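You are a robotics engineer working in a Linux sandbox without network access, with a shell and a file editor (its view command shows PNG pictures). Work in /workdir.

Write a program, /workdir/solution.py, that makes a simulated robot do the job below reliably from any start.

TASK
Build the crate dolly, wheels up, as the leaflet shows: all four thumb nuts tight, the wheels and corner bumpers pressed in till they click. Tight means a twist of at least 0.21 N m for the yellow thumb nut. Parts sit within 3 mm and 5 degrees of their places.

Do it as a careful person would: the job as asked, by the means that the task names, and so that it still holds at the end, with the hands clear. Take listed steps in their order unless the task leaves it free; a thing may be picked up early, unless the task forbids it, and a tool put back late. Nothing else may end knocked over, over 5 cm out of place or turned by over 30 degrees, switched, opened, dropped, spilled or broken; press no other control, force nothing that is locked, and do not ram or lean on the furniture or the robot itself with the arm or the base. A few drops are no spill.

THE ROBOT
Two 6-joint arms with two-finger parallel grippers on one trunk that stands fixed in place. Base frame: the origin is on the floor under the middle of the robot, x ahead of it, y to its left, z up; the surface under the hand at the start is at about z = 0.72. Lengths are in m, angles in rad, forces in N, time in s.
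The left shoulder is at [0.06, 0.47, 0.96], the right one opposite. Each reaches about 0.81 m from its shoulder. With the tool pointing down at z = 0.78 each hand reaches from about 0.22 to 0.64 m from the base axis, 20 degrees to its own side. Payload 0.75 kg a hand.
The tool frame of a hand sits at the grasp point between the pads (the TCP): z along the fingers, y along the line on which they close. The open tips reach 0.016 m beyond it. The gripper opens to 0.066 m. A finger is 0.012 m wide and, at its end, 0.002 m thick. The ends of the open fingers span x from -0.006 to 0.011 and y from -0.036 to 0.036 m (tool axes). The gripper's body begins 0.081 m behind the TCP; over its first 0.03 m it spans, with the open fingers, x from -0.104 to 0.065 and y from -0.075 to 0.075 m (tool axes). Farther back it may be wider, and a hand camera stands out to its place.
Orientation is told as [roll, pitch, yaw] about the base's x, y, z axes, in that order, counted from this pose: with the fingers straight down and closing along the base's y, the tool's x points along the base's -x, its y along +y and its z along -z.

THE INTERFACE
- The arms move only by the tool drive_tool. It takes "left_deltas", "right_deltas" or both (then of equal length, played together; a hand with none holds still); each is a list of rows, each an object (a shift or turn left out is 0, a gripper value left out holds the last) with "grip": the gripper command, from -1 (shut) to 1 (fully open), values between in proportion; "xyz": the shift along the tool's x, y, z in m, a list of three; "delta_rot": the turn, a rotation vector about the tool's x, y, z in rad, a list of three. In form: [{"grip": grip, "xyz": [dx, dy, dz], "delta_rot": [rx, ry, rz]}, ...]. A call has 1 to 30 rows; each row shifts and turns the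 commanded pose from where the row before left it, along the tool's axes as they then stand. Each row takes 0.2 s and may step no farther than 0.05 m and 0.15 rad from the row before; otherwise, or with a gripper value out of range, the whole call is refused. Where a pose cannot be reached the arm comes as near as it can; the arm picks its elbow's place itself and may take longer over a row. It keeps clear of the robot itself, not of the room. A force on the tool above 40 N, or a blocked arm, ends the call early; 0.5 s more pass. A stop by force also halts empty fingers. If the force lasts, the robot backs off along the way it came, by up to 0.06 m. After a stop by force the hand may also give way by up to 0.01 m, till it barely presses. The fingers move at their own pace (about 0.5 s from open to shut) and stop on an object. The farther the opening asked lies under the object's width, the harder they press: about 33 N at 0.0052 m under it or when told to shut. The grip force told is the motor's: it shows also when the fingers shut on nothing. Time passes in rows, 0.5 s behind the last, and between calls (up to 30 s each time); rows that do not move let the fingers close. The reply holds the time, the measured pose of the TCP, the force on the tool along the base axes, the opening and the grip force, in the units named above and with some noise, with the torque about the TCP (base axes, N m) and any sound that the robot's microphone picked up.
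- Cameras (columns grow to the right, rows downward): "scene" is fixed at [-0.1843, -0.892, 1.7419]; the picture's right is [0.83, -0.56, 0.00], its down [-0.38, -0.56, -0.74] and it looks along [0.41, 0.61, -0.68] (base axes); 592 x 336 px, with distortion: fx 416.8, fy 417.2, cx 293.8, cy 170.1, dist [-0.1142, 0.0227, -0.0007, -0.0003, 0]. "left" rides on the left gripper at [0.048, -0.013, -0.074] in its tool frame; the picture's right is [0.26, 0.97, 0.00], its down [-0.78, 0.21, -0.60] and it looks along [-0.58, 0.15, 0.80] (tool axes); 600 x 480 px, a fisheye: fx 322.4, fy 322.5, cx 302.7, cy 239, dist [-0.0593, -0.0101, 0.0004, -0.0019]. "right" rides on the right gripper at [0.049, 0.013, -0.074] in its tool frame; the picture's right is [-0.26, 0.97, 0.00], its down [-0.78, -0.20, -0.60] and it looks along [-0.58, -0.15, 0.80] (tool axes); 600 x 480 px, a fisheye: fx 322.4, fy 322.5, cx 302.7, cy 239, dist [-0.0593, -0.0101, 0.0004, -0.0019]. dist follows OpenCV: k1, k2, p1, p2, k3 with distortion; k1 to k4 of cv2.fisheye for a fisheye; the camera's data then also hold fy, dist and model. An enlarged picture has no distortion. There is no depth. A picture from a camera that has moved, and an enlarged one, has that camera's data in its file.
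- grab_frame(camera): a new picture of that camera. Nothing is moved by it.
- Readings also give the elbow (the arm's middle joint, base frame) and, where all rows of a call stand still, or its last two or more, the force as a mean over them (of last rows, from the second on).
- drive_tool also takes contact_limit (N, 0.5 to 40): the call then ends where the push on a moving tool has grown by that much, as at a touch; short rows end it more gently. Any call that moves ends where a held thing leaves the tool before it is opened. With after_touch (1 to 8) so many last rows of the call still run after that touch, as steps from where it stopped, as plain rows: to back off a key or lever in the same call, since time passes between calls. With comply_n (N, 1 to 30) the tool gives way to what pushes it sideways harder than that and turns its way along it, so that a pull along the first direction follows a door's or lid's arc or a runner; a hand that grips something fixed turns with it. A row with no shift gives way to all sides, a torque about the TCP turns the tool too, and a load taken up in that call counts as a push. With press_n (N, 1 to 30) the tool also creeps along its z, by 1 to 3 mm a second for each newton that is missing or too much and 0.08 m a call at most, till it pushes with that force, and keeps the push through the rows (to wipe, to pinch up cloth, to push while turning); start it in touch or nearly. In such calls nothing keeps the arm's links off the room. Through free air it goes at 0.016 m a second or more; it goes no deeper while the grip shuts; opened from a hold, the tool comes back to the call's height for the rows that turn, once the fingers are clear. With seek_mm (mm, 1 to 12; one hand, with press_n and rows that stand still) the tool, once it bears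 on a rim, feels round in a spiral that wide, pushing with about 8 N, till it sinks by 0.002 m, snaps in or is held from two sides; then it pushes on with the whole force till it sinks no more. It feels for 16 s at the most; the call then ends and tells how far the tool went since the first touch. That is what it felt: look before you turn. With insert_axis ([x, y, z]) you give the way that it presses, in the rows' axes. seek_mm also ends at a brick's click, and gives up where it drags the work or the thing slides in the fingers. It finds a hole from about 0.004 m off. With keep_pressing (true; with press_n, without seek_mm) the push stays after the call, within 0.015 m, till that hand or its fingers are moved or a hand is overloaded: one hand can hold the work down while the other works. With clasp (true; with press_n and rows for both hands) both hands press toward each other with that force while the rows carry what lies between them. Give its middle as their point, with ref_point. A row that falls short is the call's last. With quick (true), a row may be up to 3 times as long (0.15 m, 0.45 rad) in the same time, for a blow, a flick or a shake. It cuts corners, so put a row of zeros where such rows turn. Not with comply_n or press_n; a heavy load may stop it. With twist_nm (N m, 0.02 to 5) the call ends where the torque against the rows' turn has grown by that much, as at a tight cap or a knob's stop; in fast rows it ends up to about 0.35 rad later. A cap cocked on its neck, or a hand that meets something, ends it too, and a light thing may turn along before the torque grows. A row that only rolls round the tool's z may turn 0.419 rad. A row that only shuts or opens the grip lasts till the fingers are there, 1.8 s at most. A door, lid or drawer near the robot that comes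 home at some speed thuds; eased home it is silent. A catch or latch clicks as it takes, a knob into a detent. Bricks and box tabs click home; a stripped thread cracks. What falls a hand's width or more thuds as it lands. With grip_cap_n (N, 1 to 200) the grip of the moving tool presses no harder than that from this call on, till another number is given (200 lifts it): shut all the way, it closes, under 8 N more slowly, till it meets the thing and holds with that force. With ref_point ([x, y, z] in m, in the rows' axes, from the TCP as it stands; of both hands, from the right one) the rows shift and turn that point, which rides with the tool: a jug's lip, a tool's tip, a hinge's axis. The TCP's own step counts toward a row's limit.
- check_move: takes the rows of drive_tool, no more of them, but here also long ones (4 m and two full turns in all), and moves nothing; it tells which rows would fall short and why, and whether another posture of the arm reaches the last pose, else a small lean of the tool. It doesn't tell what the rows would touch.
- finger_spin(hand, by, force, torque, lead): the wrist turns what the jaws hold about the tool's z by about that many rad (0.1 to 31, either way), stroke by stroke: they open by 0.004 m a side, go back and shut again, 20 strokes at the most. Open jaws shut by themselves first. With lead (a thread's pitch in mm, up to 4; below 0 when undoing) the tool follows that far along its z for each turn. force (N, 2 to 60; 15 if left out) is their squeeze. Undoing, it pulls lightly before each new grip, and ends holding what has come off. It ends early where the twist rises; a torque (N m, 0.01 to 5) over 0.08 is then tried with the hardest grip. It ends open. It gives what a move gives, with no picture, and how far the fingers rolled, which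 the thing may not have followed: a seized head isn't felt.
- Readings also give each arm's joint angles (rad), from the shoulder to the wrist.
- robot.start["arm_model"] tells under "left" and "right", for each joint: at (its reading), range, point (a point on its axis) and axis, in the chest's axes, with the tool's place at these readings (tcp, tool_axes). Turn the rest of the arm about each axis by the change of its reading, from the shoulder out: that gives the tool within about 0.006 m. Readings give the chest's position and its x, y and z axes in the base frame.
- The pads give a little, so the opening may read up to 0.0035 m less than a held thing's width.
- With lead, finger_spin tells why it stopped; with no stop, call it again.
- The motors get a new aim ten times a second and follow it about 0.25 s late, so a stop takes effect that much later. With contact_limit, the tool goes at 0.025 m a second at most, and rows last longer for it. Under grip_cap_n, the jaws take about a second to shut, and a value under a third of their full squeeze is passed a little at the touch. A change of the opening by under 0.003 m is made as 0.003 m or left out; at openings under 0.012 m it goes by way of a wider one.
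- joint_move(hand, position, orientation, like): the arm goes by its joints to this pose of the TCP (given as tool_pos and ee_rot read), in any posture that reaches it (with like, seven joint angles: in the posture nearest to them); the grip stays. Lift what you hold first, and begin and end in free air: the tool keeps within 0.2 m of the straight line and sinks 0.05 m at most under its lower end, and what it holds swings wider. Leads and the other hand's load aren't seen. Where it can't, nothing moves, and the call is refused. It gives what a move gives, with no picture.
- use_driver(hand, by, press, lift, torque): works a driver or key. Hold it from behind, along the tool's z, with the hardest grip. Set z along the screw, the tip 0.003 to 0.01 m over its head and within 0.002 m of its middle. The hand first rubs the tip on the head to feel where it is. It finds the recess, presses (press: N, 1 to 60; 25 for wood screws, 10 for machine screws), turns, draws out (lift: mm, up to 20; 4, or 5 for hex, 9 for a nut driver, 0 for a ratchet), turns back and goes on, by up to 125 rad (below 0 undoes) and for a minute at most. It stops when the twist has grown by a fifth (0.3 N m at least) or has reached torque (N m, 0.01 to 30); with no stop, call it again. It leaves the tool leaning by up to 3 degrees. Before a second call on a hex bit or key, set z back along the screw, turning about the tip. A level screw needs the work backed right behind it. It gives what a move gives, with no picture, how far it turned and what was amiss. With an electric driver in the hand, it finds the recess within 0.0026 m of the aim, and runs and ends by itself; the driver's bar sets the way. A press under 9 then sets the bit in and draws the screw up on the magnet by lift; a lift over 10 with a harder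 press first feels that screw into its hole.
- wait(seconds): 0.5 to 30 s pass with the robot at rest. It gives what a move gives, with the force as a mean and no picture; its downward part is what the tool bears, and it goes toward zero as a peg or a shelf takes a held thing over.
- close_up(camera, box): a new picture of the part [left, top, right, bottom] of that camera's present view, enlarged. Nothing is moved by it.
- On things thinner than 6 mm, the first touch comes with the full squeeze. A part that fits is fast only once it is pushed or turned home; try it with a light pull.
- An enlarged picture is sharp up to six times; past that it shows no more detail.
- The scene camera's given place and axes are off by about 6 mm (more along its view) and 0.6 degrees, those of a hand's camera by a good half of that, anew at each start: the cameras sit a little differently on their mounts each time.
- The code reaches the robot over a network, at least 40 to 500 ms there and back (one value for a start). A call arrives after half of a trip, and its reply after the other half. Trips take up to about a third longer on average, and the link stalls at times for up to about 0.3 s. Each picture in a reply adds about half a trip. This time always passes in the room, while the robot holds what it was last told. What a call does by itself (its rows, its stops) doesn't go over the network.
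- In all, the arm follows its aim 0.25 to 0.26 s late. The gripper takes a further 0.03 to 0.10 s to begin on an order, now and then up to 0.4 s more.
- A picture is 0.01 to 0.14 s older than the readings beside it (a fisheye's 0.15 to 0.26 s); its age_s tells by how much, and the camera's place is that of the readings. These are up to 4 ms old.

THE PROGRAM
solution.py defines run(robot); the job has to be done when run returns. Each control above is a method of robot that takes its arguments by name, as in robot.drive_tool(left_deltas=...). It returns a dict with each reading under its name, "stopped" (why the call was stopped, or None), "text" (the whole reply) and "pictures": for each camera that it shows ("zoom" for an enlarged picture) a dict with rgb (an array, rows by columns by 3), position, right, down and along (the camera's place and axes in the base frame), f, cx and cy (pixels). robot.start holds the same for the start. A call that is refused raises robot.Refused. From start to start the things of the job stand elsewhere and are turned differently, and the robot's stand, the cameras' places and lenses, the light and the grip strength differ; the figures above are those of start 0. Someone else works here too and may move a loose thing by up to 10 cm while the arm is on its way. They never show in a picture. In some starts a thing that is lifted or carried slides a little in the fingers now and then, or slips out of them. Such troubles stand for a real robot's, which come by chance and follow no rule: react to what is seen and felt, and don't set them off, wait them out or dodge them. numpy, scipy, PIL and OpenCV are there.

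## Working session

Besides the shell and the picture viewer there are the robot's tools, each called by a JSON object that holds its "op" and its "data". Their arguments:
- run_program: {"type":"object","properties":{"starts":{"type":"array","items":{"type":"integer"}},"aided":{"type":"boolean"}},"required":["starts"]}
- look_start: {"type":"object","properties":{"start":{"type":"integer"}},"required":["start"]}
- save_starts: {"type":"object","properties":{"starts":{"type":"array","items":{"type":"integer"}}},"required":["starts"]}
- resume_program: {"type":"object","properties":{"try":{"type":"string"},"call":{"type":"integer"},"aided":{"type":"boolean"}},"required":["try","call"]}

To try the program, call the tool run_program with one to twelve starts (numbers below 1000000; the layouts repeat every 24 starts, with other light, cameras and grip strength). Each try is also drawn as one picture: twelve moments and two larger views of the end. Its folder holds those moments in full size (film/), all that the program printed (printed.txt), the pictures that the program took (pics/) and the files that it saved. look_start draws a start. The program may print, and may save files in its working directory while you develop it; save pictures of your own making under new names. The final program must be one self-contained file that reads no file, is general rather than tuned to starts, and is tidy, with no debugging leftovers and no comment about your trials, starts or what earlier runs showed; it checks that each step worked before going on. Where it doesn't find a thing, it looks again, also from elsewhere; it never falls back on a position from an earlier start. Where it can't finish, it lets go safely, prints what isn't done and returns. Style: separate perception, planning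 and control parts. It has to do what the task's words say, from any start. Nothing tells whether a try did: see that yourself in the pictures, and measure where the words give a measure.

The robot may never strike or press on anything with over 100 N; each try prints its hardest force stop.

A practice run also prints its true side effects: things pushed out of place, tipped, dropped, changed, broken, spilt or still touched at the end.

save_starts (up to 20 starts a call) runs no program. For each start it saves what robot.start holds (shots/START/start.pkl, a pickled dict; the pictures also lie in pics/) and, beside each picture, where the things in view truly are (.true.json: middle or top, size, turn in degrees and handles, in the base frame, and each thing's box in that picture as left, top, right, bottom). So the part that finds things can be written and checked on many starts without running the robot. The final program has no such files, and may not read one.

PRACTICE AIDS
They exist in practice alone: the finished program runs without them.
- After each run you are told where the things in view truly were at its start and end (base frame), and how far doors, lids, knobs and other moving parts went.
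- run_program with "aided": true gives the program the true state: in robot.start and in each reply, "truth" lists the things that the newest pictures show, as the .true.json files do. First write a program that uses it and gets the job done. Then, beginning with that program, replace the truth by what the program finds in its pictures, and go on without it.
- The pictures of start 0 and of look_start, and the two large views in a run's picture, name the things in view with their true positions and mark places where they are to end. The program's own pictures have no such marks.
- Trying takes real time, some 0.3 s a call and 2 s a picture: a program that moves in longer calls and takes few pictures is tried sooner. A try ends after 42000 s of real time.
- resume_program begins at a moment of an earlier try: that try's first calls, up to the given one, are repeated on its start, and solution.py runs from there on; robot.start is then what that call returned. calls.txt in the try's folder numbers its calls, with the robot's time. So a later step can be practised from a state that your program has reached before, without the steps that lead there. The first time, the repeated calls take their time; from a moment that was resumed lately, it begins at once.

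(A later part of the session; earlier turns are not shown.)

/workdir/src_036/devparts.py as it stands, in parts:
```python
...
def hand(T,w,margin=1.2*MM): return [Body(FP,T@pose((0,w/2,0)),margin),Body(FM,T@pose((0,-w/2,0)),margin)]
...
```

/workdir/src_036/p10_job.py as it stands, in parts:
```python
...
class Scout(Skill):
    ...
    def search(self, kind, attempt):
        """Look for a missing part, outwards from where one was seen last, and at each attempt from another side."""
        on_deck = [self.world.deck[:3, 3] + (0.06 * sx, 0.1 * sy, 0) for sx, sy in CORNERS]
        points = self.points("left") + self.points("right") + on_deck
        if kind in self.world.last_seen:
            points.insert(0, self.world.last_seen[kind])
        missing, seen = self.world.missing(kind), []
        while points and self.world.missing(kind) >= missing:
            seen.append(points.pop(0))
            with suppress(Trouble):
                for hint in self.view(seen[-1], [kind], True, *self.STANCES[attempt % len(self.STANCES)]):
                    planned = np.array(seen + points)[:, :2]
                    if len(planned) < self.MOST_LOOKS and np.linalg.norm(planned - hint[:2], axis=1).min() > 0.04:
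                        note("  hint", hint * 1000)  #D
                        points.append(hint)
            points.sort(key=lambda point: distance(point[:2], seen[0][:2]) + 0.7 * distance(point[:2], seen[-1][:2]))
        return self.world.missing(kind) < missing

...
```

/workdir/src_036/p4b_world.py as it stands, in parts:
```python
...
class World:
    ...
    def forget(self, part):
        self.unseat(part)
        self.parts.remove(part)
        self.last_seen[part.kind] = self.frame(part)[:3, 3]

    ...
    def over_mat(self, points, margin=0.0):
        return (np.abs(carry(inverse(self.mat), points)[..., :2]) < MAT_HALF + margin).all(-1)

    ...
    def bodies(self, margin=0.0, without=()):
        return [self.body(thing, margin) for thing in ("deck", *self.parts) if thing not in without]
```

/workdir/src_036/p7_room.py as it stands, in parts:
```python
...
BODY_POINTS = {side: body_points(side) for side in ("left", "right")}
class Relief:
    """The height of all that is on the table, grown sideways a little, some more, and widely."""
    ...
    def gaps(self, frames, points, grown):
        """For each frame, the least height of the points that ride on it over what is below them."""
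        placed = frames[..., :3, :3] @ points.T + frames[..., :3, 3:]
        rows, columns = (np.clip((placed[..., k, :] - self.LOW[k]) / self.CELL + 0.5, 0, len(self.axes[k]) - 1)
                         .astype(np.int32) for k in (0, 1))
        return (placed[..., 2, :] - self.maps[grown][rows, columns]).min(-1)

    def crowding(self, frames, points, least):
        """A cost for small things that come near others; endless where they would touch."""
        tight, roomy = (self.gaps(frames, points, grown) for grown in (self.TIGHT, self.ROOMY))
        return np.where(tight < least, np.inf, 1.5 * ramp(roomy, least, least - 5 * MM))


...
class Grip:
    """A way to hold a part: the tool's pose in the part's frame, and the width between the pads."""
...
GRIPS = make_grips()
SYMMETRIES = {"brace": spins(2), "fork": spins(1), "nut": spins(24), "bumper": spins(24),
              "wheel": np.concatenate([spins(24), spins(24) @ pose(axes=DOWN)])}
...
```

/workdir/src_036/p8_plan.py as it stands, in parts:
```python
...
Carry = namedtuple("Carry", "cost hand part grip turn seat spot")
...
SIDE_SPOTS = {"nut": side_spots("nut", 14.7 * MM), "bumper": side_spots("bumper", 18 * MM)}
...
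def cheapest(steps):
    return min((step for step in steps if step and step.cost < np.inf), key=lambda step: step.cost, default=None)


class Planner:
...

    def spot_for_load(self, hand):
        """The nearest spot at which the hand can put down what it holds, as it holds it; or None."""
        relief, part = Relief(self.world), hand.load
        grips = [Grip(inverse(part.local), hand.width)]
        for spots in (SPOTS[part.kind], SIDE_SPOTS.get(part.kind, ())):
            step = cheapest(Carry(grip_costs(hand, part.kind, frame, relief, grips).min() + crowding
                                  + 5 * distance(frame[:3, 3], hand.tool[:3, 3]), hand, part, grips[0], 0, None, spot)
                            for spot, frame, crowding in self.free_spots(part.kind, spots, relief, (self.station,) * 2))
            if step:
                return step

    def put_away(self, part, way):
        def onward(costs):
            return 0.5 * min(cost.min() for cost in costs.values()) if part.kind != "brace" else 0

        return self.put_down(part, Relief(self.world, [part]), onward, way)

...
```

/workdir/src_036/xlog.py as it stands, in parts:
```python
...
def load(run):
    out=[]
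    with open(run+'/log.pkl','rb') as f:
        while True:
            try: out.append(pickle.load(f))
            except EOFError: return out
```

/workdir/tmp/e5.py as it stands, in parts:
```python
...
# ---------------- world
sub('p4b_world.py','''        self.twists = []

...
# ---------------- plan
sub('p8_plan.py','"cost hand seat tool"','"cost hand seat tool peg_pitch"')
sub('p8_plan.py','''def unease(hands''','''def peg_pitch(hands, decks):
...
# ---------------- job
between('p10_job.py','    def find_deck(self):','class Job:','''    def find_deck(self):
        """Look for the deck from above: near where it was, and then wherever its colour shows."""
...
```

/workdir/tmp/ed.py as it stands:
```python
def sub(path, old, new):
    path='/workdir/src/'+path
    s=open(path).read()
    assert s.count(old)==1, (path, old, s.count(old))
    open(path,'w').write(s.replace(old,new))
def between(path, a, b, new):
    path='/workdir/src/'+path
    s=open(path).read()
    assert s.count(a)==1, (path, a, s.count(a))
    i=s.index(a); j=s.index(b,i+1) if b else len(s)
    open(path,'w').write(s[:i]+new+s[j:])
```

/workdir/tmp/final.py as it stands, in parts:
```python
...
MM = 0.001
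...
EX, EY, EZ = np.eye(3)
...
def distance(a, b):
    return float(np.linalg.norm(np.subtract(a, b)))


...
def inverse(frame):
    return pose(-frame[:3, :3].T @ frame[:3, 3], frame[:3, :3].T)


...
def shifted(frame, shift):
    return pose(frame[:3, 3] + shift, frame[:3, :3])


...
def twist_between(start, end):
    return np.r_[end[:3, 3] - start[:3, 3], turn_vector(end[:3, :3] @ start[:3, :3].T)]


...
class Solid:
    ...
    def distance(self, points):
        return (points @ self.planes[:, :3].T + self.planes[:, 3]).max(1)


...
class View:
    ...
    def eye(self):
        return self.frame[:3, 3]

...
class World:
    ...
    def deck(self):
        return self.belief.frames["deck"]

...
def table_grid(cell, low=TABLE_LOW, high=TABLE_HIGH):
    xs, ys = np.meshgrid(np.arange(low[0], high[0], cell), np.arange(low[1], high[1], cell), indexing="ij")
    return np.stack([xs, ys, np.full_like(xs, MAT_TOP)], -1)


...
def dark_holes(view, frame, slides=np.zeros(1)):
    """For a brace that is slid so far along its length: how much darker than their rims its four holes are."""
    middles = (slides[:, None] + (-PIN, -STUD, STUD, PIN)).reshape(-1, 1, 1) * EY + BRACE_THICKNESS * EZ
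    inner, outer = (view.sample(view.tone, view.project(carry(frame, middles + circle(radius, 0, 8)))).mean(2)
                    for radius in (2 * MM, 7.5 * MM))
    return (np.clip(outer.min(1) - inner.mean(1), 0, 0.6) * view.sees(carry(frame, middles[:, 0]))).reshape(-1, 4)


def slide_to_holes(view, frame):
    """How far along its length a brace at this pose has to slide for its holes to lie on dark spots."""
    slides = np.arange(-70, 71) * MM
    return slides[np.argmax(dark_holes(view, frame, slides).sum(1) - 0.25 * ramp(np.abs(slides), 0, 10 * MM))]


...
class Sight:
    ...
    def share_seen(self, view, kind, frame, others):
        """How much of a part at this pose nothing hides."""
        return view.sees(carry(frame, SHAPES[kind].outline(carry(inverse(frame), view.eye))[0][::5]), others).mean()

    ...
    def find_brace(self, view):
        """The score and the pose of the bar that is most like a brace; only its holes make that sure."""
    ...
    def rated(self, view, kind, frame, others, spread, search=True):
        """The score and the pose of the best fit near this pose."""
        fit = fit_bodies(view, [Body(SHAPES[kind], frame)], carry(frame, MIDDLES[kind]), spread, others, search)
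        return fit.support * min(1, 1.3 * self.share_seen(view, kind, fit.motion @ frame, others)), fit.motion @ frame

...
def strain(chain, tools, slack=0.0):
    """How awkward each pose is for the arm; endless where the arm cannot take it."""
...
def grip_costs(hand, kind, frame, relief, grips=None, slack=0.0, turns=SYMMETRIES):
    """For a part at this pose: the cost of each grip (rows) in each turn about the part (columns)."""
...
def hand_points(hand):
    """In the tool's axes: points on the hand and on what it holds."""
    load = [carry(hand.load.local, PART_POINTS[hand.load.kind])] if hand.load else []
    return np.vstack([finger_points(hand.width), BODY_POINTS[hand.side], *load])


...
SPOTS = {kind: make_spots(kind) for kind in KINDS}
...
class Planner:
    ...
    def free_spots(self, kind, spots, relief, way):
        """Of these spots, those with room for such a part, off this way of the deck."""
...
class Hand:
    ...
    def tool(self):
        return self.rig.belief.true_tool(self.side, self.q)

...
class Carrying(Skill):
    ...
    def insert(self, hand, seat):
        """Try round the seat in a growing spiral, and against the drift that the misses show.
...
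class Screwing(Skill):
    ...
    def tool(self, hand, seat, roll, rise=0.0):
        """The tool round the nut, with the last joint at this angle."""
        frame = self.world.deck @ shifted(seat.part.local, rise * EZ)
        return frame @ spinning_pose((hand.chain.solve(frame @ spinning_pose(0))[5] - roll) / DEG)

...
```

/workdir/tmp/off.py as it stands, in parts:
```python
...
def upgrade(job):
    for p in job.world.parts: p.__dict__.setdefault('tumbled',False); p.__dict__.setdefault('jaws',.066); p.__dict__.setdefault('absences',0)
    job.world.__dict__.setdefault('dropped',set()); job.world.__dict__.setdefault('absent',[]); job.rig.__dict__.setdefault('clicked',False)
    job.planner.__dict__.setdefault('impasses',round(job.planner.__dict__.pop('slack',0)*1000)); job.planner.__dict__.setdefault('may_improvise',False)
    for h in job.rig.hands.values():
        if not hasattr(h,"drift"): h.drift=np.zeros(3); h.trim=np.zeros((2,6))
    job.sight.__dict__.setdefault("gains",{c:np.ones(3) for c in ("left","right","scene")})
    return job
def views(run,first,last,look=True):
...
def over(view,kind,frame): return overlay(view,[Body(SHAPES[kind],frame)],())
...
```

```bash
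cd /workdir; sed -n 60,231p src/p5_hand.py
```

```text
    def tool(self):
        return self.rig.belief.true_tool(self.side, self.q)

    @property
    def other(self):
        return next(hand for hand in self.rig.hands.values() if hand is not self)

    def reading_for(self, tool):
        return self.rig.belief.reading_for(self.side, tool)

    def lead(self, q):
        loads = self.chain.loads(q)
        sag, band = self.SAG[0] + self.SAG[1] * loads, self.BAND[0] + self.BAND[1] * np.abs(loads)
        return sag + self.trim[0] + np.maximum(band + self.trim[1], 0) * self.way

    def aim(self, q):
        """The command that brings the joints from their last goal to these readings."""
        self.way = np.clip(self.way + (q - self.goal) / self.REVERSAL, -1, 1)
        self.goal = q
        return shifted(self.chain.forward(q + self.lead(q)), self.drift)

    def aims(self, tools, force=(0, 0, 0), point=(0, 0, 0)):
        """The commands for these poses, with the joints wound up to press with this force at a point of the tool."""
        commands = []
        for tool in tools:
            q = self.reading_for(tool)
            torques = self.chain.jacobian(q).T @ np.r_[force, np.cross(tool[:3, :3] @ point, force)]
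            commands.append(self.aim(q + torques / self.STIFFNESS))
        return commands

    def relaxed(self):
        """The command under which the joints rest where they are, in the middle of their friction."""
        self.goal, self.way = self.q, np.zeros(6)
        return self.aim(self.q)

    def learn_lag(self):
        """After a move through free air: lead further where the tool or a joint fell short, and start from here.

        A lack of stretch counts less for the joints, as a small one takes large turns.
        """
        short = self.goal - self.q
        self.drift += 0.1 * np.clip(self.chain.jacobian(self.q)[:3] @ short, -6 * MM, 6 * MM)
        short = np.clip(short - 0.5 * self.STRETCHING * (self.STRETCHING @ short), -0.02, 0.02)
        self.trim = np.clip(self.trim + [0.3 * short, 0.15 * short * self.way], -self.MOST_TRIM, self.MOST_TRIM)
        self.goal = self.q

    def restart(self):
        """Tell the robot to stay as it is: after a stop or a shortfall it has changed its command."""
        self.drift *= 0
        command = self.relaxed()
        angles = Rotation.from_matrix(command[:3, :3] @ DOWN).as_euler("xyz")
        try:
            self.rig.read(self.rig.robot.joint_move(hand=self.side, position=command[:3, 3].tolist(),
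                                                    orientation=angles.tolist(), like=list(self.joints)))
        except self.rig.robot.Refused:
            note("RESTART REFUSED")  #D
            command = self.chain.forward(self.q)
        self.command, self.goal = command, self.q

    def follow(self, tools, still=1, free=True, force=(0, 0, 0), point=(0, 0, 0), quick=False):
        self.rig.drive({self: self.aims(tools, force, point)}, still, quick=quick)
        if free:
            self.learn_lag()

    def seek(self, way):
        """Let the robot feel for the hole that the load has missed."""
        try:
            self.rig.send({self: [{}] * 3}, press_n=8, seek_mm=3, insert_axis=(way @ self.tool[:3, :3]).tolist())
        except Stopped:
            self.check_load()
        else:
            self.restart()

    def holds_load(self):
        return self.squeeze > 6 and self.width > self.held_width - 4 * MM

    def check_load(self):
        if not self.holds_load():
            raise Trouble(f"the {self.load.kind} has left the hand")

    def move(self, tool, step=0.02, turn_step=0.1, **options):
        start = self.rig.belief.true_tool(self.side, self.goal)
        self.follow(line(start, tool, step, turn_step), **options)

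    def miss(self, tool, point=(0, 0, 0)):
        """The twist from where the tool is to this pose, taken at a point that rides with the tool."""
        return twist_between(self.tool @ pose(point), tool @ pose(point))

    def settle(self, tool, within=0.7 * MM, turn_within=0.012, tries=5, point=(0, 0, 0), weights=(1, 1, 1)):
        """Correct the pose in free air till it is near enough; after a jump past it there are a few more tries."""
        far_off, miss = 0, self.miss(tool, point)
        for left in range(tries, -4, -1):
            before, miss = miss, self.miss(tool, point)
            excess = np.linalg.norm(miss[:3] * weights) - within
            if excess < 0 and np.linalg.norm(miss[3:]) < turn_within:
                return
            far_off = (far_off + 1) * (np.linalg.norm(miss[:3]) > 5 * MM + within and miss[:3] @ before[:3] > 0)
            if far_off == 5 or far_off >= 3 and self.force @ unit(miss[:3]) < -7:
                self.trim *= 0
                self.restart()
                raise Trouble("something is in the way of the hand")
            jumped = excess > 1.2 * MM and distance(before[:3], miss[:3]) > 2 * MM
            if left <= -3 * jumped:
                return
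            self.follow([tool])

    def grip(self, width, squeeze=FULL_SQUEEZE):
        if width == 0 or abs(width - self.width) > 2 * MM:
            self.rig.drive({self: []}, 0, width, squeeze)

    def release(self, width):
        """Stop pushing and twisting, then open the jaws."""
        self.rig.drive({self: [self.relaxed()]}, 1, width)


class Rig:
    """The robot with both arms."""

    ROWS = 30

    def __init__(self, robot):
        self.robot = robot
        chest = np.array(robot.start["chest position"])
        self.belief = Belief({side: Chain(chest + robot.start["arm_model"][side]["point"][1]) for side in SIDES})
        self.hands = {side: Hand(self, side) for side in SIDES}
        self.clicked = False

    def read(self, reply):
        for hand in self.hands.values():
            hand.read(reply)
        heard = str(reply.get("heard"))
        self.clicked = (self.clicked or "snap" in heard or "click" in heard) and "pop" not in heard

    def heard_click(self):
        """Whether a part has clicked home since this was last asked, and has not popped out again."""
        clicked, self.clicked = self.clicked, False
        return clicked

    def send(self, rows, **options):
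        try:
            reply = self.robot.drive_tool(**{hand.side + "_deltas": steps for hand, steps in rows.items()}, **options)
        except self.robot.Refused as refusal:
            for hand in rows:
                hand.restart()
            raise Trouble(f"the move was refused: {refusal}")
        self.read(reply)
        if reply["stopped"] or "out of reach" in reply["text"]:
            note("STOP", [line for line in reply["text"].split("\n") if "out of reach" in line or line.startswith("stopped")])  #D
            fell_short = max(np.abs(hand.goal - hand.q).max() for hand in rows) > 0.08
            for hand in rows:
                hand.restart()
            if reply["stopped"] or fell_short:
                raise Stopped((reply["stopped"] or "the arm cannot go there").split(";")[0])

    def drive(self, commands, still=1, width=None, squeeze=FULL_SQUEEZE, quick=False):
        """Take the hands through lists of commanded poses of equal length, rest, and then set the jaws."""
        rows = {hand: [] for hand in commands}
        for targets in zip(*commands.values()):
            count = max(len(line(hand.command, target, 0.045, 0.44 if quick else 0.14))
                        for hand, target in zip(commands, targets))
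            for hand, target in zip(commands, targets):
                start = hand.command
                for k in range(count):
                    after = blend(start, target, (k + 1) / count)
                    step = inverse(hand.command) @ after
                    rows[hand].append({"xyz": step[:3, 3].tolist(), "delta_rot": turn_vector(step).tolist()})
                    hand.command = after
        last = [{}] * still + ([] if width is None else [{"grip": float(min(2 * width / FULL_WIDTH - 1, 1))}])
        rows = {hand: steps + last for hand, steps in rows.items()}
        options = {"grip_cap_n": squeeze} if width == 0 else {}
        for first in range(0, len(next(iter(rows.values()))), self.ROWS):
            self.send({hand: steps[first:first + self.ROWS] for hand, steps in rows.items()}, quick=quick, **options)
```

```bash
cd /workdir/tmp; sed -n 1,124p ../src/p7_room.py; cat > t_ab.py <<'E'
from off import *
job=upgrade(pickle.load(open('/workdir/runs/037_start144/s0141.pkl','rb')))
h=job.rig.hands['right']; P=job.planner; W=job.world; part=h.load
relief=Relief(W); grips=[Grip(inverse(part.local),h.width)]
print('deck',W.deck[:3,3],'tool',h.tool[:3,3],'brace',W.frame(part)[:3,3],W.frame(part)[:3,1])
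for spot,frame,c in P.free_spots('brace',SPOTS['brace'],relief,(P.station,)*2):
    tools=frame@SYMMETRIES['brace']@grips[0].tool
    print(spot.carrier,spot.local[:3,3]*1000,c,'strain',strain(h.chain,tools),'gaps',relief.gaps(tools,BODY_POINTS['right'],Relief.WIDE)*1000,'crowd',relief.crowding(tools,grips[0].fingers,.5*MM),relief.gaps(tools,grips[0].fingers,Relief.TIGHT)*1000,grip_costs(h,'brace',frame,relief,grips),grip_costs(h,'brace',frame,relief,grips,slack=4*MM))
print(twist_between(inverse(GRIPS['brace'][9].tool),part.local)*1000)
E
python3 t_ab.py
```

```text
from p0_base import *
from p1b_kit import *
from p2_kin import *
from p4b_world import *
# ======================================================================
# Planning: the room that the hand needs, and ways to hold the parts
# ======================================================================


def outline_points(corners, spacing):
    """Points along a closed outline."""
    corners = np.asarray(corners, float)
    return np.vstack([np.linspace(a, b, math.ceil(np.linalg.norm(b - a) / spacing), endpoint=False)
                      for a, b in zip(corners, np.roll(corners, -1, axis=0))])


def frame_points(x, y, z, spacing):
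    return outline_points([(x[0], y[0], z), (x[1], y[0], z), (x[1], y[1], z), (x[0], y[1], z)], spacing)


def finger_points(width, levels=(15.7, 11, 6, 0, -7, -15, -25, -35, -48, -64)):
    sections = np.array([(-64, -29, 29, 7, 34), (-48, -23, 29, 6, 28), (-35, -18, 21, 4.8, 23.3),
                         (15.7, 0.2, 10, 0, 1.8)])
    rings = []
    for z in levels:
        back, front, inner, outer = (np.interp(z, sections[:, 0], column) for column in sections[:, 1:].T)
        rings.append(frame_points((back, front), (inner, outer), z, 6 + (16 - z) / 12))
    one = millimetres(np.vstack(rings)) + (0, width / 2, 0)
    return np.vstack([one, one * (1, -1, 1)])


def body_points(side):
    """The hand behind the fingers: rail, camera, motor, the block at its back, and the wrist."""
    camera = (0, 26) if side == "right" else (-26, 0)
    boxes = [((-20, 16), (-75, 75), (-70, -96)), ((46, 65), camera, (-72, -92)),
             ((-35, 30), (-20, 20), (-110, -150)), ((-104, -66), (-22, 22), (-92, -135))]
    rings = [frame_points(x, y, z, 19) for x, y, levels in boxes for z in levels]
    return millimetres(np.vstack(rings + [circle(38, z, 10) for z in (-170, -200, -225)]))


BODY_POINTS = {side: body_points(side) for side in ("left", "right")}


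class Relief:
    """The height of all that is on the table, grown sideways a little, some more, and widely."""

    CELL = 2 * MM
    LOW, HIGH = np.array([-0.1, -0.9]), np.array([1.0, 0.9])
    TIGHT, ROOMY, WIDE = range(3)

    def __init__(self, world, without=()):
        self.axes = [np.arange(low, high, self.CELL, dtype=np.float32) for low, high in zip(self.LOW, self.HIGH)]
        heights = self.surroundings(world.mat)
        heights[self.axes[0] < TRUNK_FRONT] = TRUNK_TOP
        held = [part for part in world.parts if part.held]
        for body in (world.body("mat"), *world.bodies(without=(*without, *held))):
            for solid in body.shape.solids:
                self.draw(heights, solid, body.frame)
        self.maps = [cv2.dilate(heights, cv2.getStructuringElement(cv2.MORPH_ELLIPSE, (size, size)))
                     for size in (3, 7, 11)]
        x, y = self.grid(inverse(world.mat))
        self.maps[self.WIDE] = np.maximum(self.maps[self.WIDE], np.float32(TABLE_TOP + CLUTTER * (np.abs(y) > 0.48)))
        x, y = self.grid(np.eye(4))
        for chain in world.belief.chains.values():
            self.maps[self.WIDE][np.hypot(x - chain.shoulder[0], y - chain.shoulder[1]) < 0.09] = chain.shoulder[2]

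    def grid(self, frame):
        x, y = self.axes[0][:, None], self.axes[1][None, :]
        return [a * x + b * y + (c * MAT_TOP + d) for a, b, c, d in frame[:2].astype(np.float32)]

    def surroundings(self, mat):
        """The table, with the leaflet and the crates that stand behind the mat and the carton to its right."""
        x, y = self.grid(inverse(mat))
        behind, beside = x - np.where((y > 0.03) & (y < 0.46), 0.208, 0.27), np.minimum(x + 0.09, -0.72 - y)
        return (TABLE_TOP + np.clip(5 * np.maximum(behind, beside), 0, 0.4)).astype(np.float32)

    def draw(self, heights, solid, frame):
        corners = carry(frame, solid.corners)[:, :2]
        low = np.maximum(np.floor((corners.min(0) - self.LOW) / self.CELL).astype(int), 0)
        high = np.maximum(np.ceil((corners.max(0) - self.LOW) / self.CELL).astype(int) + 1, 0)
        window = tuple(slice(a, b) for a, b in zip(low, high))
        x, y = self.axes[0][window[0], None], self.axes[1][None, window[1]]
        top, bottom = np.full(heights[window].shape, np.inf), np.full(heights[window].shape, -np.inf)
        for a, b, c, d in solid.planes @ inverse(frame):
            level = (0.5 * self.CELL * math.hypot(a, b) - d - a * x - b * y) / (c if abs(c) > 1e-6 else 1e-6)
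            if c > -1e-6:
                top = np.minimum(top, level)
            else:
                bottom = np.maximum(bottom, level)
        heights[window] = np.where(top >= bottom, np.maximum(top, heights[window]), heights[window])

    def gaps(self, frames, points, grown):
        """For each frame, the least height of the points that ride on it over what is below them."""
        placed = frames[..., :3, :3] @ points.T + frames[..., :3, 3:]
        rows, columns = (np.clip((placed[..., k, :] - self.LOW[k]) / self.CELL + 0.5, 0, len(self.axes[k]) - 1)
                         .astype(np.int32) for k in (0, 1))
        return (placed[..., 2, :] - self.maps[grown][rows, columns]).min(-1)

    def crowding(self, frames, points, least):
        """A cost for small things that come near others; endless where they would touch."""
        tight, roomy = (self.gaps(frames, points, grown) for grown in (self.TIGHT, self.ROOMY))
        return np.where(tight < least, np.inf, 1.5 * ramp(roomy, least, least - 5 * MM))


def tool_pose(yaw, pitch, tips=(0, 0, 0), depth=0.0):
    """The fingertips pass this point by the depth; a pitch leans the hand to the side of its camera."""
    axes = about_z(yaw * DEG) @ about_y(-pitch * DEG) @ DOWN
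    return pose(tips - axes @ (TIP_MIDDLE, 0, TIP - depth), axes)


class Grip:
    """A way to hold a part: the tool's pose in the part's frame, and the width between the pads."""

    def __init__(self, tool, width, cost=0.0):
        self.tool, self.width, self.cost = tool, width, cost
        self.opening = min(width + 15 * MM, FULL_WIDTH)
        self.fingers = np.vstack([finger_points(self.opening), finger_points(width, (15.7, 11))])


def grip_from_above(yaw, pitch, middle, lowest, width, cost=0.0):
    """The pads lie round this middle, and no corner of a fingertip is lower than told."""
    depth = (middle[2] - lowest - 4.9 * abs(math.sin(pitch * DEG))) / math.cos(pitch * DEG)
    return Grip(tool_pose(yaw, pitch, millimetres(middle), depth * MM), width * MM, cost)

deck [ 0.5 -0.   0.7] tool [ 0.5 -0.   0.8] brace [ 0.5 -0.   0.8] [-0. -1.  0.]
deck [-12. -90.   4.] 1.4999999999999996 strain [inf 1.9] gaps [39.  43.3] crowd [0.8 inf] [ 1.  -0.4] [[inf inf]] [[inf 1.9]]
deck [-12. -65.   4.] 0.6666666666666664 strain [inf 1.9] gaps [39.  39.1] crowd [0.8 inf] [ 1.  -0.4] [[inf inf]] [[inf 1.9]]
deck [-12. -40.   4.] 0.0 strain [inf 1.8] gaps [39.  34.8] crowd [0.8 inf] [ 1.  -0.4] [[inf inf]] [[inf 1.9]]
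deck [-12.   0.   4.] 0.0 strain [inf 1.8] gaps [39.  34.7] crowd [0.8 inf] [ 1.  -0.4] [[inf inf]] [[inf 1.8]]
deck [-12.  40.   4.] 0.0 strain [inf 1.7] gaps [39.  34.7] crowd [0.8 inf] [ 1.  -0.4] [[inf inf]] [[inf 1.7]]
deck [-12.  65.   4.] 0.6666666666666664 strain [inf 1.7] gaps [39.  34.7] crowd [0.8 inf] [ 1.  -0.4] [[inf inf]] [[inf 1.7]]
deck [-12.  90.   4.] 1.4999999999999996 strain [inf 1.6] gaps [53.9 34.7] crowd [0.8 inf] [ 1.  -0.4] [[inf inf]] [[inf 1.7]]
deck [-116.    0.    0.] 0.3633333333333331 strain [inf 2.5] gaps [30.7 39.1] crowd [inf inf] [-7.5 -6.2] [[inf inf]] [[inf inf]]
[  3.2   0.1   0.4 -19.5  91.   12.6]
```

```bash
cd /workdir/tmp; grep -n "last_seen" ../src/*.py *.py; python3 - <<'E'
from ed import *
# (B) spots for a load: also with the slack that putting down allows
between('p8_plan.py','    def spot_for_load(self, hand):','    def put_away(self, part, way):','''    def spot_for_load(self, hand):
        """The nearest spot at which the hand can put down what it holds, as it holds it; or None."""
        relief, part = Relief(self.world), hand.load
        grips = [Grip(inverse(part.local), hand.width)]
        for spots, slack in ((SPOTS, 0.0), (SIDE_SPOTS, 0.0), (SPOTS, 3.5 * MM)):
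            spots = self.free_spots(part.kind, spots.get(part.kind, ()), relief, (self.station,) * 2)
            step = cheapest(Carry(grip_costs(hand, part.kind, frame, relief, grips, slack).min() + crowding
                                  + 5 * distance(frame[:3, 3], hand.tool[:3, 3]), hand, part, grips[0], 0, None, spot)
                            for spot, frame, crowding in spots)
            if step:
                return step

''')
# (C) the last pose of a lost brace is tried too
sub('p4b_world.py','self.last_seen[part.kind] = self.frame(part)[:3, 3]','self.last_seen[part.kind] = self.frame(part)')
sub('p10_job.py','points.insert(0, self.world.last_seen[kind])','points.insert(0, self.world.last_seen[kind][:3, 3])')
E
cat ed.py; grep -n -A14 "def spot_for_load" ../src/p8_plan.py; cat > t_fb.py <<'E'
from off import *
run='037_start144'
j0=upgrade(pickle.load(open('/workdir/runs/%s/s0145.pkl'%run,'rb')))
j1=upgrade(pickle.load(open('/workdir/runs/%s/s0141.pkl'%run,'rb')))
last=j1.world.frame(j1.rig.hands['right'].load); last[:3,3]=j0.world.last_seen['brace']
ims=[]
for n,job,v in views(run,146,160):
    S=job.sight
    out=[]
    for dz in (0,-4):
        frame=shifted(last,dz*MM*EZ)
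        spread = np.kron(np.eye(2), frame[:3, :3]) * (6 * MM, 20 * MM, 6 * MM, 0.05, 0.2, 0.03)
        sc,f=S.rated(v,'brace',frame,job.world.bodies(),spread)
        out.append((round(sc,2),np.round(twist_between(last,f)*1000),np.round(dark_holes(v,f),2),round(slide_to_holes(v,f)*1000),round(S.share_seen(v,'brace',f,job.world.bodies()),2)))
    print(n,'old %.2f'%S.find_brace(v)[0],*out)
    ims.append(over(v,'brace',f))
cv2.imwrite('a.png',np.vstack([np.hstack(ims[:2]),np.hstack(ims[2:4])]))
E
python3 t_fb.py
```

```text
../src/p10_job.py:46:        if kind in self.world.last_seen:
../src/p10_job.py:47:            points.insert(0, self.world.last_seen[kind])
../src/p4b_world.py:74:        self.last_seen, self.dropped, self.absent = {}, set(), []
../src/p4b_world.py:100:        self.last_seen[part.kind] = self.frame(part)[:3, 3]
e5.py:46:sub('p4b_world.py','''        self.last_seen = {}
e5.py:47:''','''        self.last_seen, self.dropped = {}, set()
e5.py:49:sub('p4b_world.py','''        self.last_seen[part.kind] = self.frame(part)[:3, 3]
e5.py:50:''','''        self.last_seen[part.kind] = self.frame(part)[:3, 3]
final.py:1020:        self.last_seen, self.dropped, self.absent = {}, set(), []
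final.py:1046:        self.last_seen[part.kind] = self.frame(part)[:3, 3]
final.py:3140:        if kind in self.world.last_seen:
final.py:3141:            points.insert(0, self.world.last_seen[kind])
final_check.py:1001:        self.last_seen, self.dropped = {}, set()
final_check.py:1027:        self.last_seen[part.kind] = self.frame(part)[:3, 3]
final_check.py:2946:        last = self.world.last_seen.get(kind)
def sub(path, old, new):
    path='/workdir/src/'+path
    s=open(path).read()
    assert s.count(old)==1, (path, old, s.count(old))
    open(path,'w').write(s.replace(old,new))
def between(path, a, b, new):
    path='/workdir/src/'+path
    s=open(path).read()
    assert s.count(a)==1, (path, a, s.count(a))
    i=s.index(a); j=s.index(b,i+1) if b else len(s)
    open(path,'w').write(s[:i]+new+s[j:])
359:    def spot_for_load(self, hand):
360-        """The nearest spot at which the hand can put down what it holds, as it holds it; or None."""
361-        relief, part = Relief(self.world), hand.load
362-        grips = [Grip(inverse(part.local), hand.width)]
363-        for spots, slack in ((SPOTS, 0.0), (SIDE_SPOTS, 0.0), (SPOTS, 3.5 * MM)):
364-            spots = self.free_spots(part.kind, spots.get(part.kind, ()), relief, (self.station,) * 2)
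365-            step = cheapest(Carry(grip_costs(hand, part.kind, frame, relief, grips, slack).min() + crowding
366-                                  + 5 * distance(frame[:3, 3], hand.tool[:3, 3]), hand, part, grips[0], 0, None, spot)
367-                            for spot, frame, crowding in spots)
368-            if step:
369-                return step
370-
371-    def put_away(self, part, way):
372-        def onward(costs):
373-            return 0.5 * min(cost.min() for cost in costs.values()) if part.kind != "brace" else 0
148 old 0.16 (np.float64(0.35), array([ -2.,  -6.,   4.,   1., 263.,   8.]), array([[0., 0., 0., 0.]], dtype=float32), 0, np.float64(0.66)) (np.float64(0.35), array([  16.,    8.,  -11.,   -7., -158.,    3.]), array([[0., 0., 0., 0.]], dtype=float32), 0, np.float64(0.66))
150 old 0.09 (np.float64(0.23), array([ -1.,  -3.,  -1.,   8., 247.,  10.]), array([[0.2, 0. , 0. , 0. ]], dtype=float32), 1, np.float64(0.45)) (np.float64(0.24), array([ -0.,  -3.,  -2.,  11., 241.,  12.]), array([[0.2, 0. , 0. , 0. ]], dtype=float32), 1, np.float64(0.46))
152 old 0.13 (np.float64(0.34), array([  15.,    8.,  -11.,    6., -169.,    6.]), array([[0., 0., 0., 0.]], dtype=float32), 0, np.float64(0.48)) (np.float64(0.31), array([ 1.,  0., -4.,  4., 14.,  4.]), array([[0., 0., 0., 0.]], dtype=float32), 0, np.float64(0.45))
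154 old 0.27 (np.float64(0.35), array([   2.,   -8.,   -1.,   -2., -182.,   -6.]), array([[0., 0., 0., 0.]], dtype=float32), 0, np.float64(0.6)) (np.float64(0.36), array([ 0.,  1., -4.,  3., 55., -4.]), array([[0., 0., 0., 0.]], dtype=float32), 0, np.float64(0.59))
156 old 0.18 (0.49, array([17.,  8., -9., -3.,  1.,  7.]), array([[0., 0., 0., 0.]], dtype=float32), 0, np.float64(0.87)) (0.47, array([17., -4., -8., -3.,  5.,  6.]), array([[0., 0., 0., 0.]], dtype=float32), 0, np.float64(0.91))
160 old 0.07 (np.float64(0.11), array([ 10.,   0.,  -2.,  59., 127.,  49.]), array([[0., 0., 0., 0.]], dtype=float32), 0, np.float64(0.24)) (np.float64(0.12), array([ 11.,  -0.,  -3.,  50., 121.,  43.]), array([[0., 0., 0., 0.]], dtype=float32), 0, np.float64(0.24))
```

View /workdir/tmp/a.png

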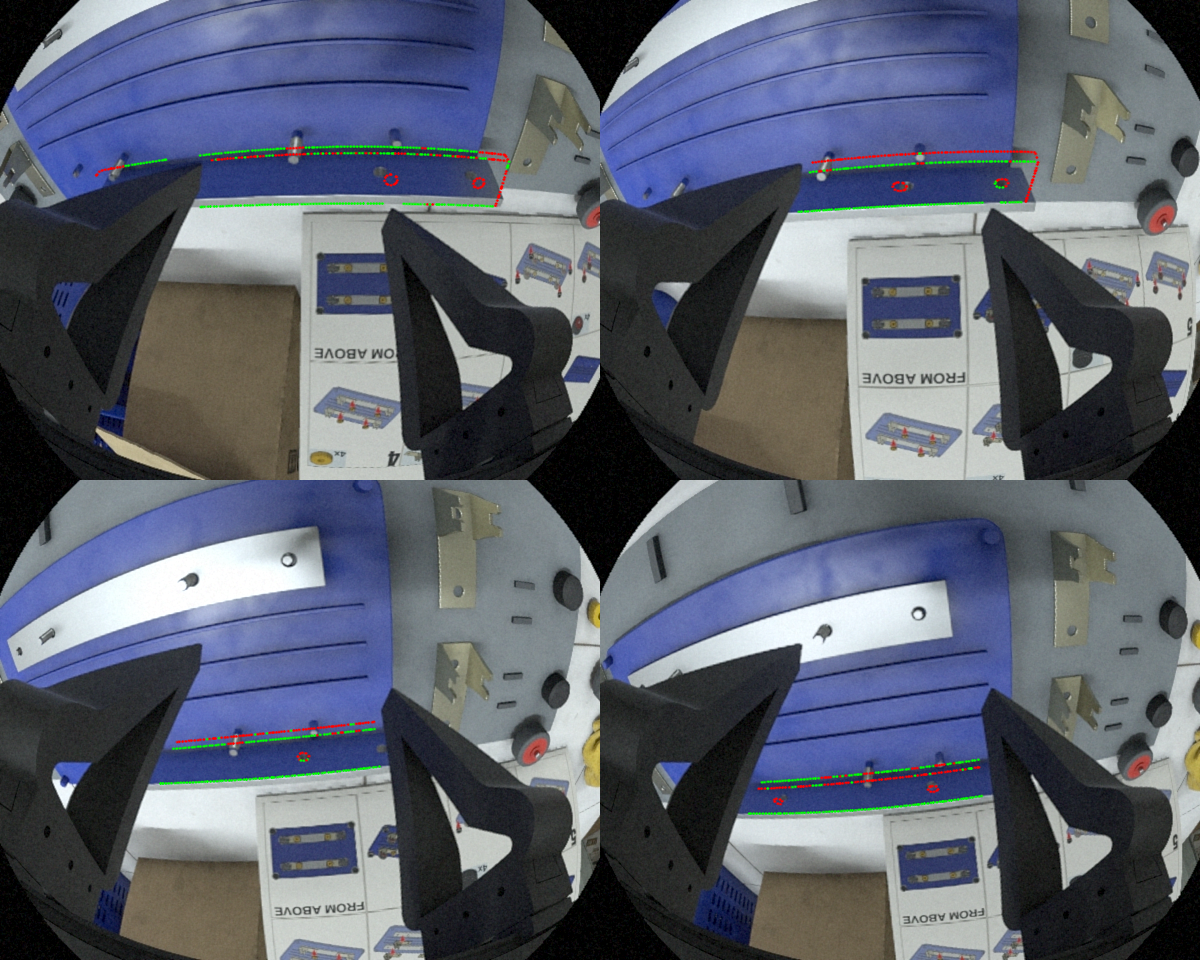

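```bash
cd /workdir/tmp; python3 - <<'E'
from ed import *
sub('p4b_world.py','self.last_seen[part.kind] = self.frame(part)\n','self.last_seen[part.kind] = self.frame(part)[:3, 3]\n')
sub('p10_job.py','points.insert(0, self.world.last_seen[kind][:3, 3])','points.insert(0, self.world.last_seen[kind])')
E
grep -n "MAT_HALF =\|DECK_HOME =\|BLOCK_X\b.*=\|PART_POINTS =" -A1 ../src/p1b_kit.py; cat > t_ab2.py <<'E'
from off import *
job=upgrade(pickle.load(open('/workdir/runs/037_start144/s0141.pkl','rb')))
hand=job.rig.hands['right']; W=job.world; relief=Relief(W)
points = hand_points(hand)
shifts = table_grid(0.02, (-0.1, -0.1), (0.11, 0.11)).reshape(-1, 3) * (1, 1, 0)
tools = np.array([shifted(hand.tool, shift) for shift in shifts])
tools[:, 2, 3] -= relief.gaps(tools, points, Relief.ROOMY)
print(np.round(tools[:,2,3].reshape(11,11)*1000))
print(np.isfinite(strain(hand.chain, tools, 6 * MM)).reshape(11,11)*1+2*W.over_mat(tools[:, :3, 3], -0.03).reshape(11,11))
E
python3 t_ab2.py
```

```text
177:MAT_HALF = np.array([172, 420]) * MM
178:DECK_HOME = pose((40 * MM, 0, DECK_THICKNESS))
179:BLOCK_X, BLOCK_HALF, BLOCK_HEIGHT = -135 * MM, millimetres((23, 4.8)), 10 * MM
180-BLOCK_YS, BRACE_HOME = millimetres((-270, -70, 70, 270)), 172 * MM
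--
188:PART_POINTS = {kind: sparse(shape.edges[:, :3], 5 * MM) for kind, shape in SHAPES.items()}
189-CORES = {"brace": millimetres([(0, y, 4) for y in range(-140, 141, 20)]),
[[ 771.  771.  771.  784.  773.  770.  770.  770.  770.  770.  784.]
 [ 767.  767.  766.  766.  766.  766.  766.  766.  766.  766.  766.]
 [ 786.  766.  766.  766.  766.  766.  766.  766.  766.  788.  788.]
 [ 786.  766.  766.  766.  766.  766.  766.  766.  766.  788.  788.]
 [ 788.  788.  788.  788.  788.  788.  788.  787.  787.  788.  788.]
 [ 786.  788.  780.  762.  774.  780.  774.  762.  779.  788.  788.]
 [ 788.  788.  788.  788.  788.  788.  788.  787.  787.  787.  787.]
 [ 767.  762.  767.  775.  774.  762.  762.  774.  765.  761.  765.]
 [ 775.  775.  775.  775.  774.  762.  761.  774.  773.  849.  860.]
 [ 770.  771.  771.  772.  772.  773.  773.  774.  819.  949.  960.]
 [ 870.  871.  871.  872.  872.  873.  873.  874.  919. 1049. 1060.]]
[[3 3 3 3 3 3 3 3 3 3 3]
 [3 3 3 3 3 3 3 3 3 3 3]
 [3 3 3 3 3 3 3 3 3 3 3]
 [3 3 3 3 3 3 3 3 3 3 3]
 [3 3 3 3 3 3 3 3 3 2 2]
 [3 3 3 3 3 3 3 3 2 2 2]
 [3 3 3 3 3 3 3 2 2 2 2]
 [1 1 1 1 1 0 0 0 0 0 0]
 [1 1 1 0 0 0 0 0 0 0 0]
 [0 0 0 0 0 0 0 0 0 0 0]
 [0 0 0 0 0 0 0 0 0 0 0]]
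```

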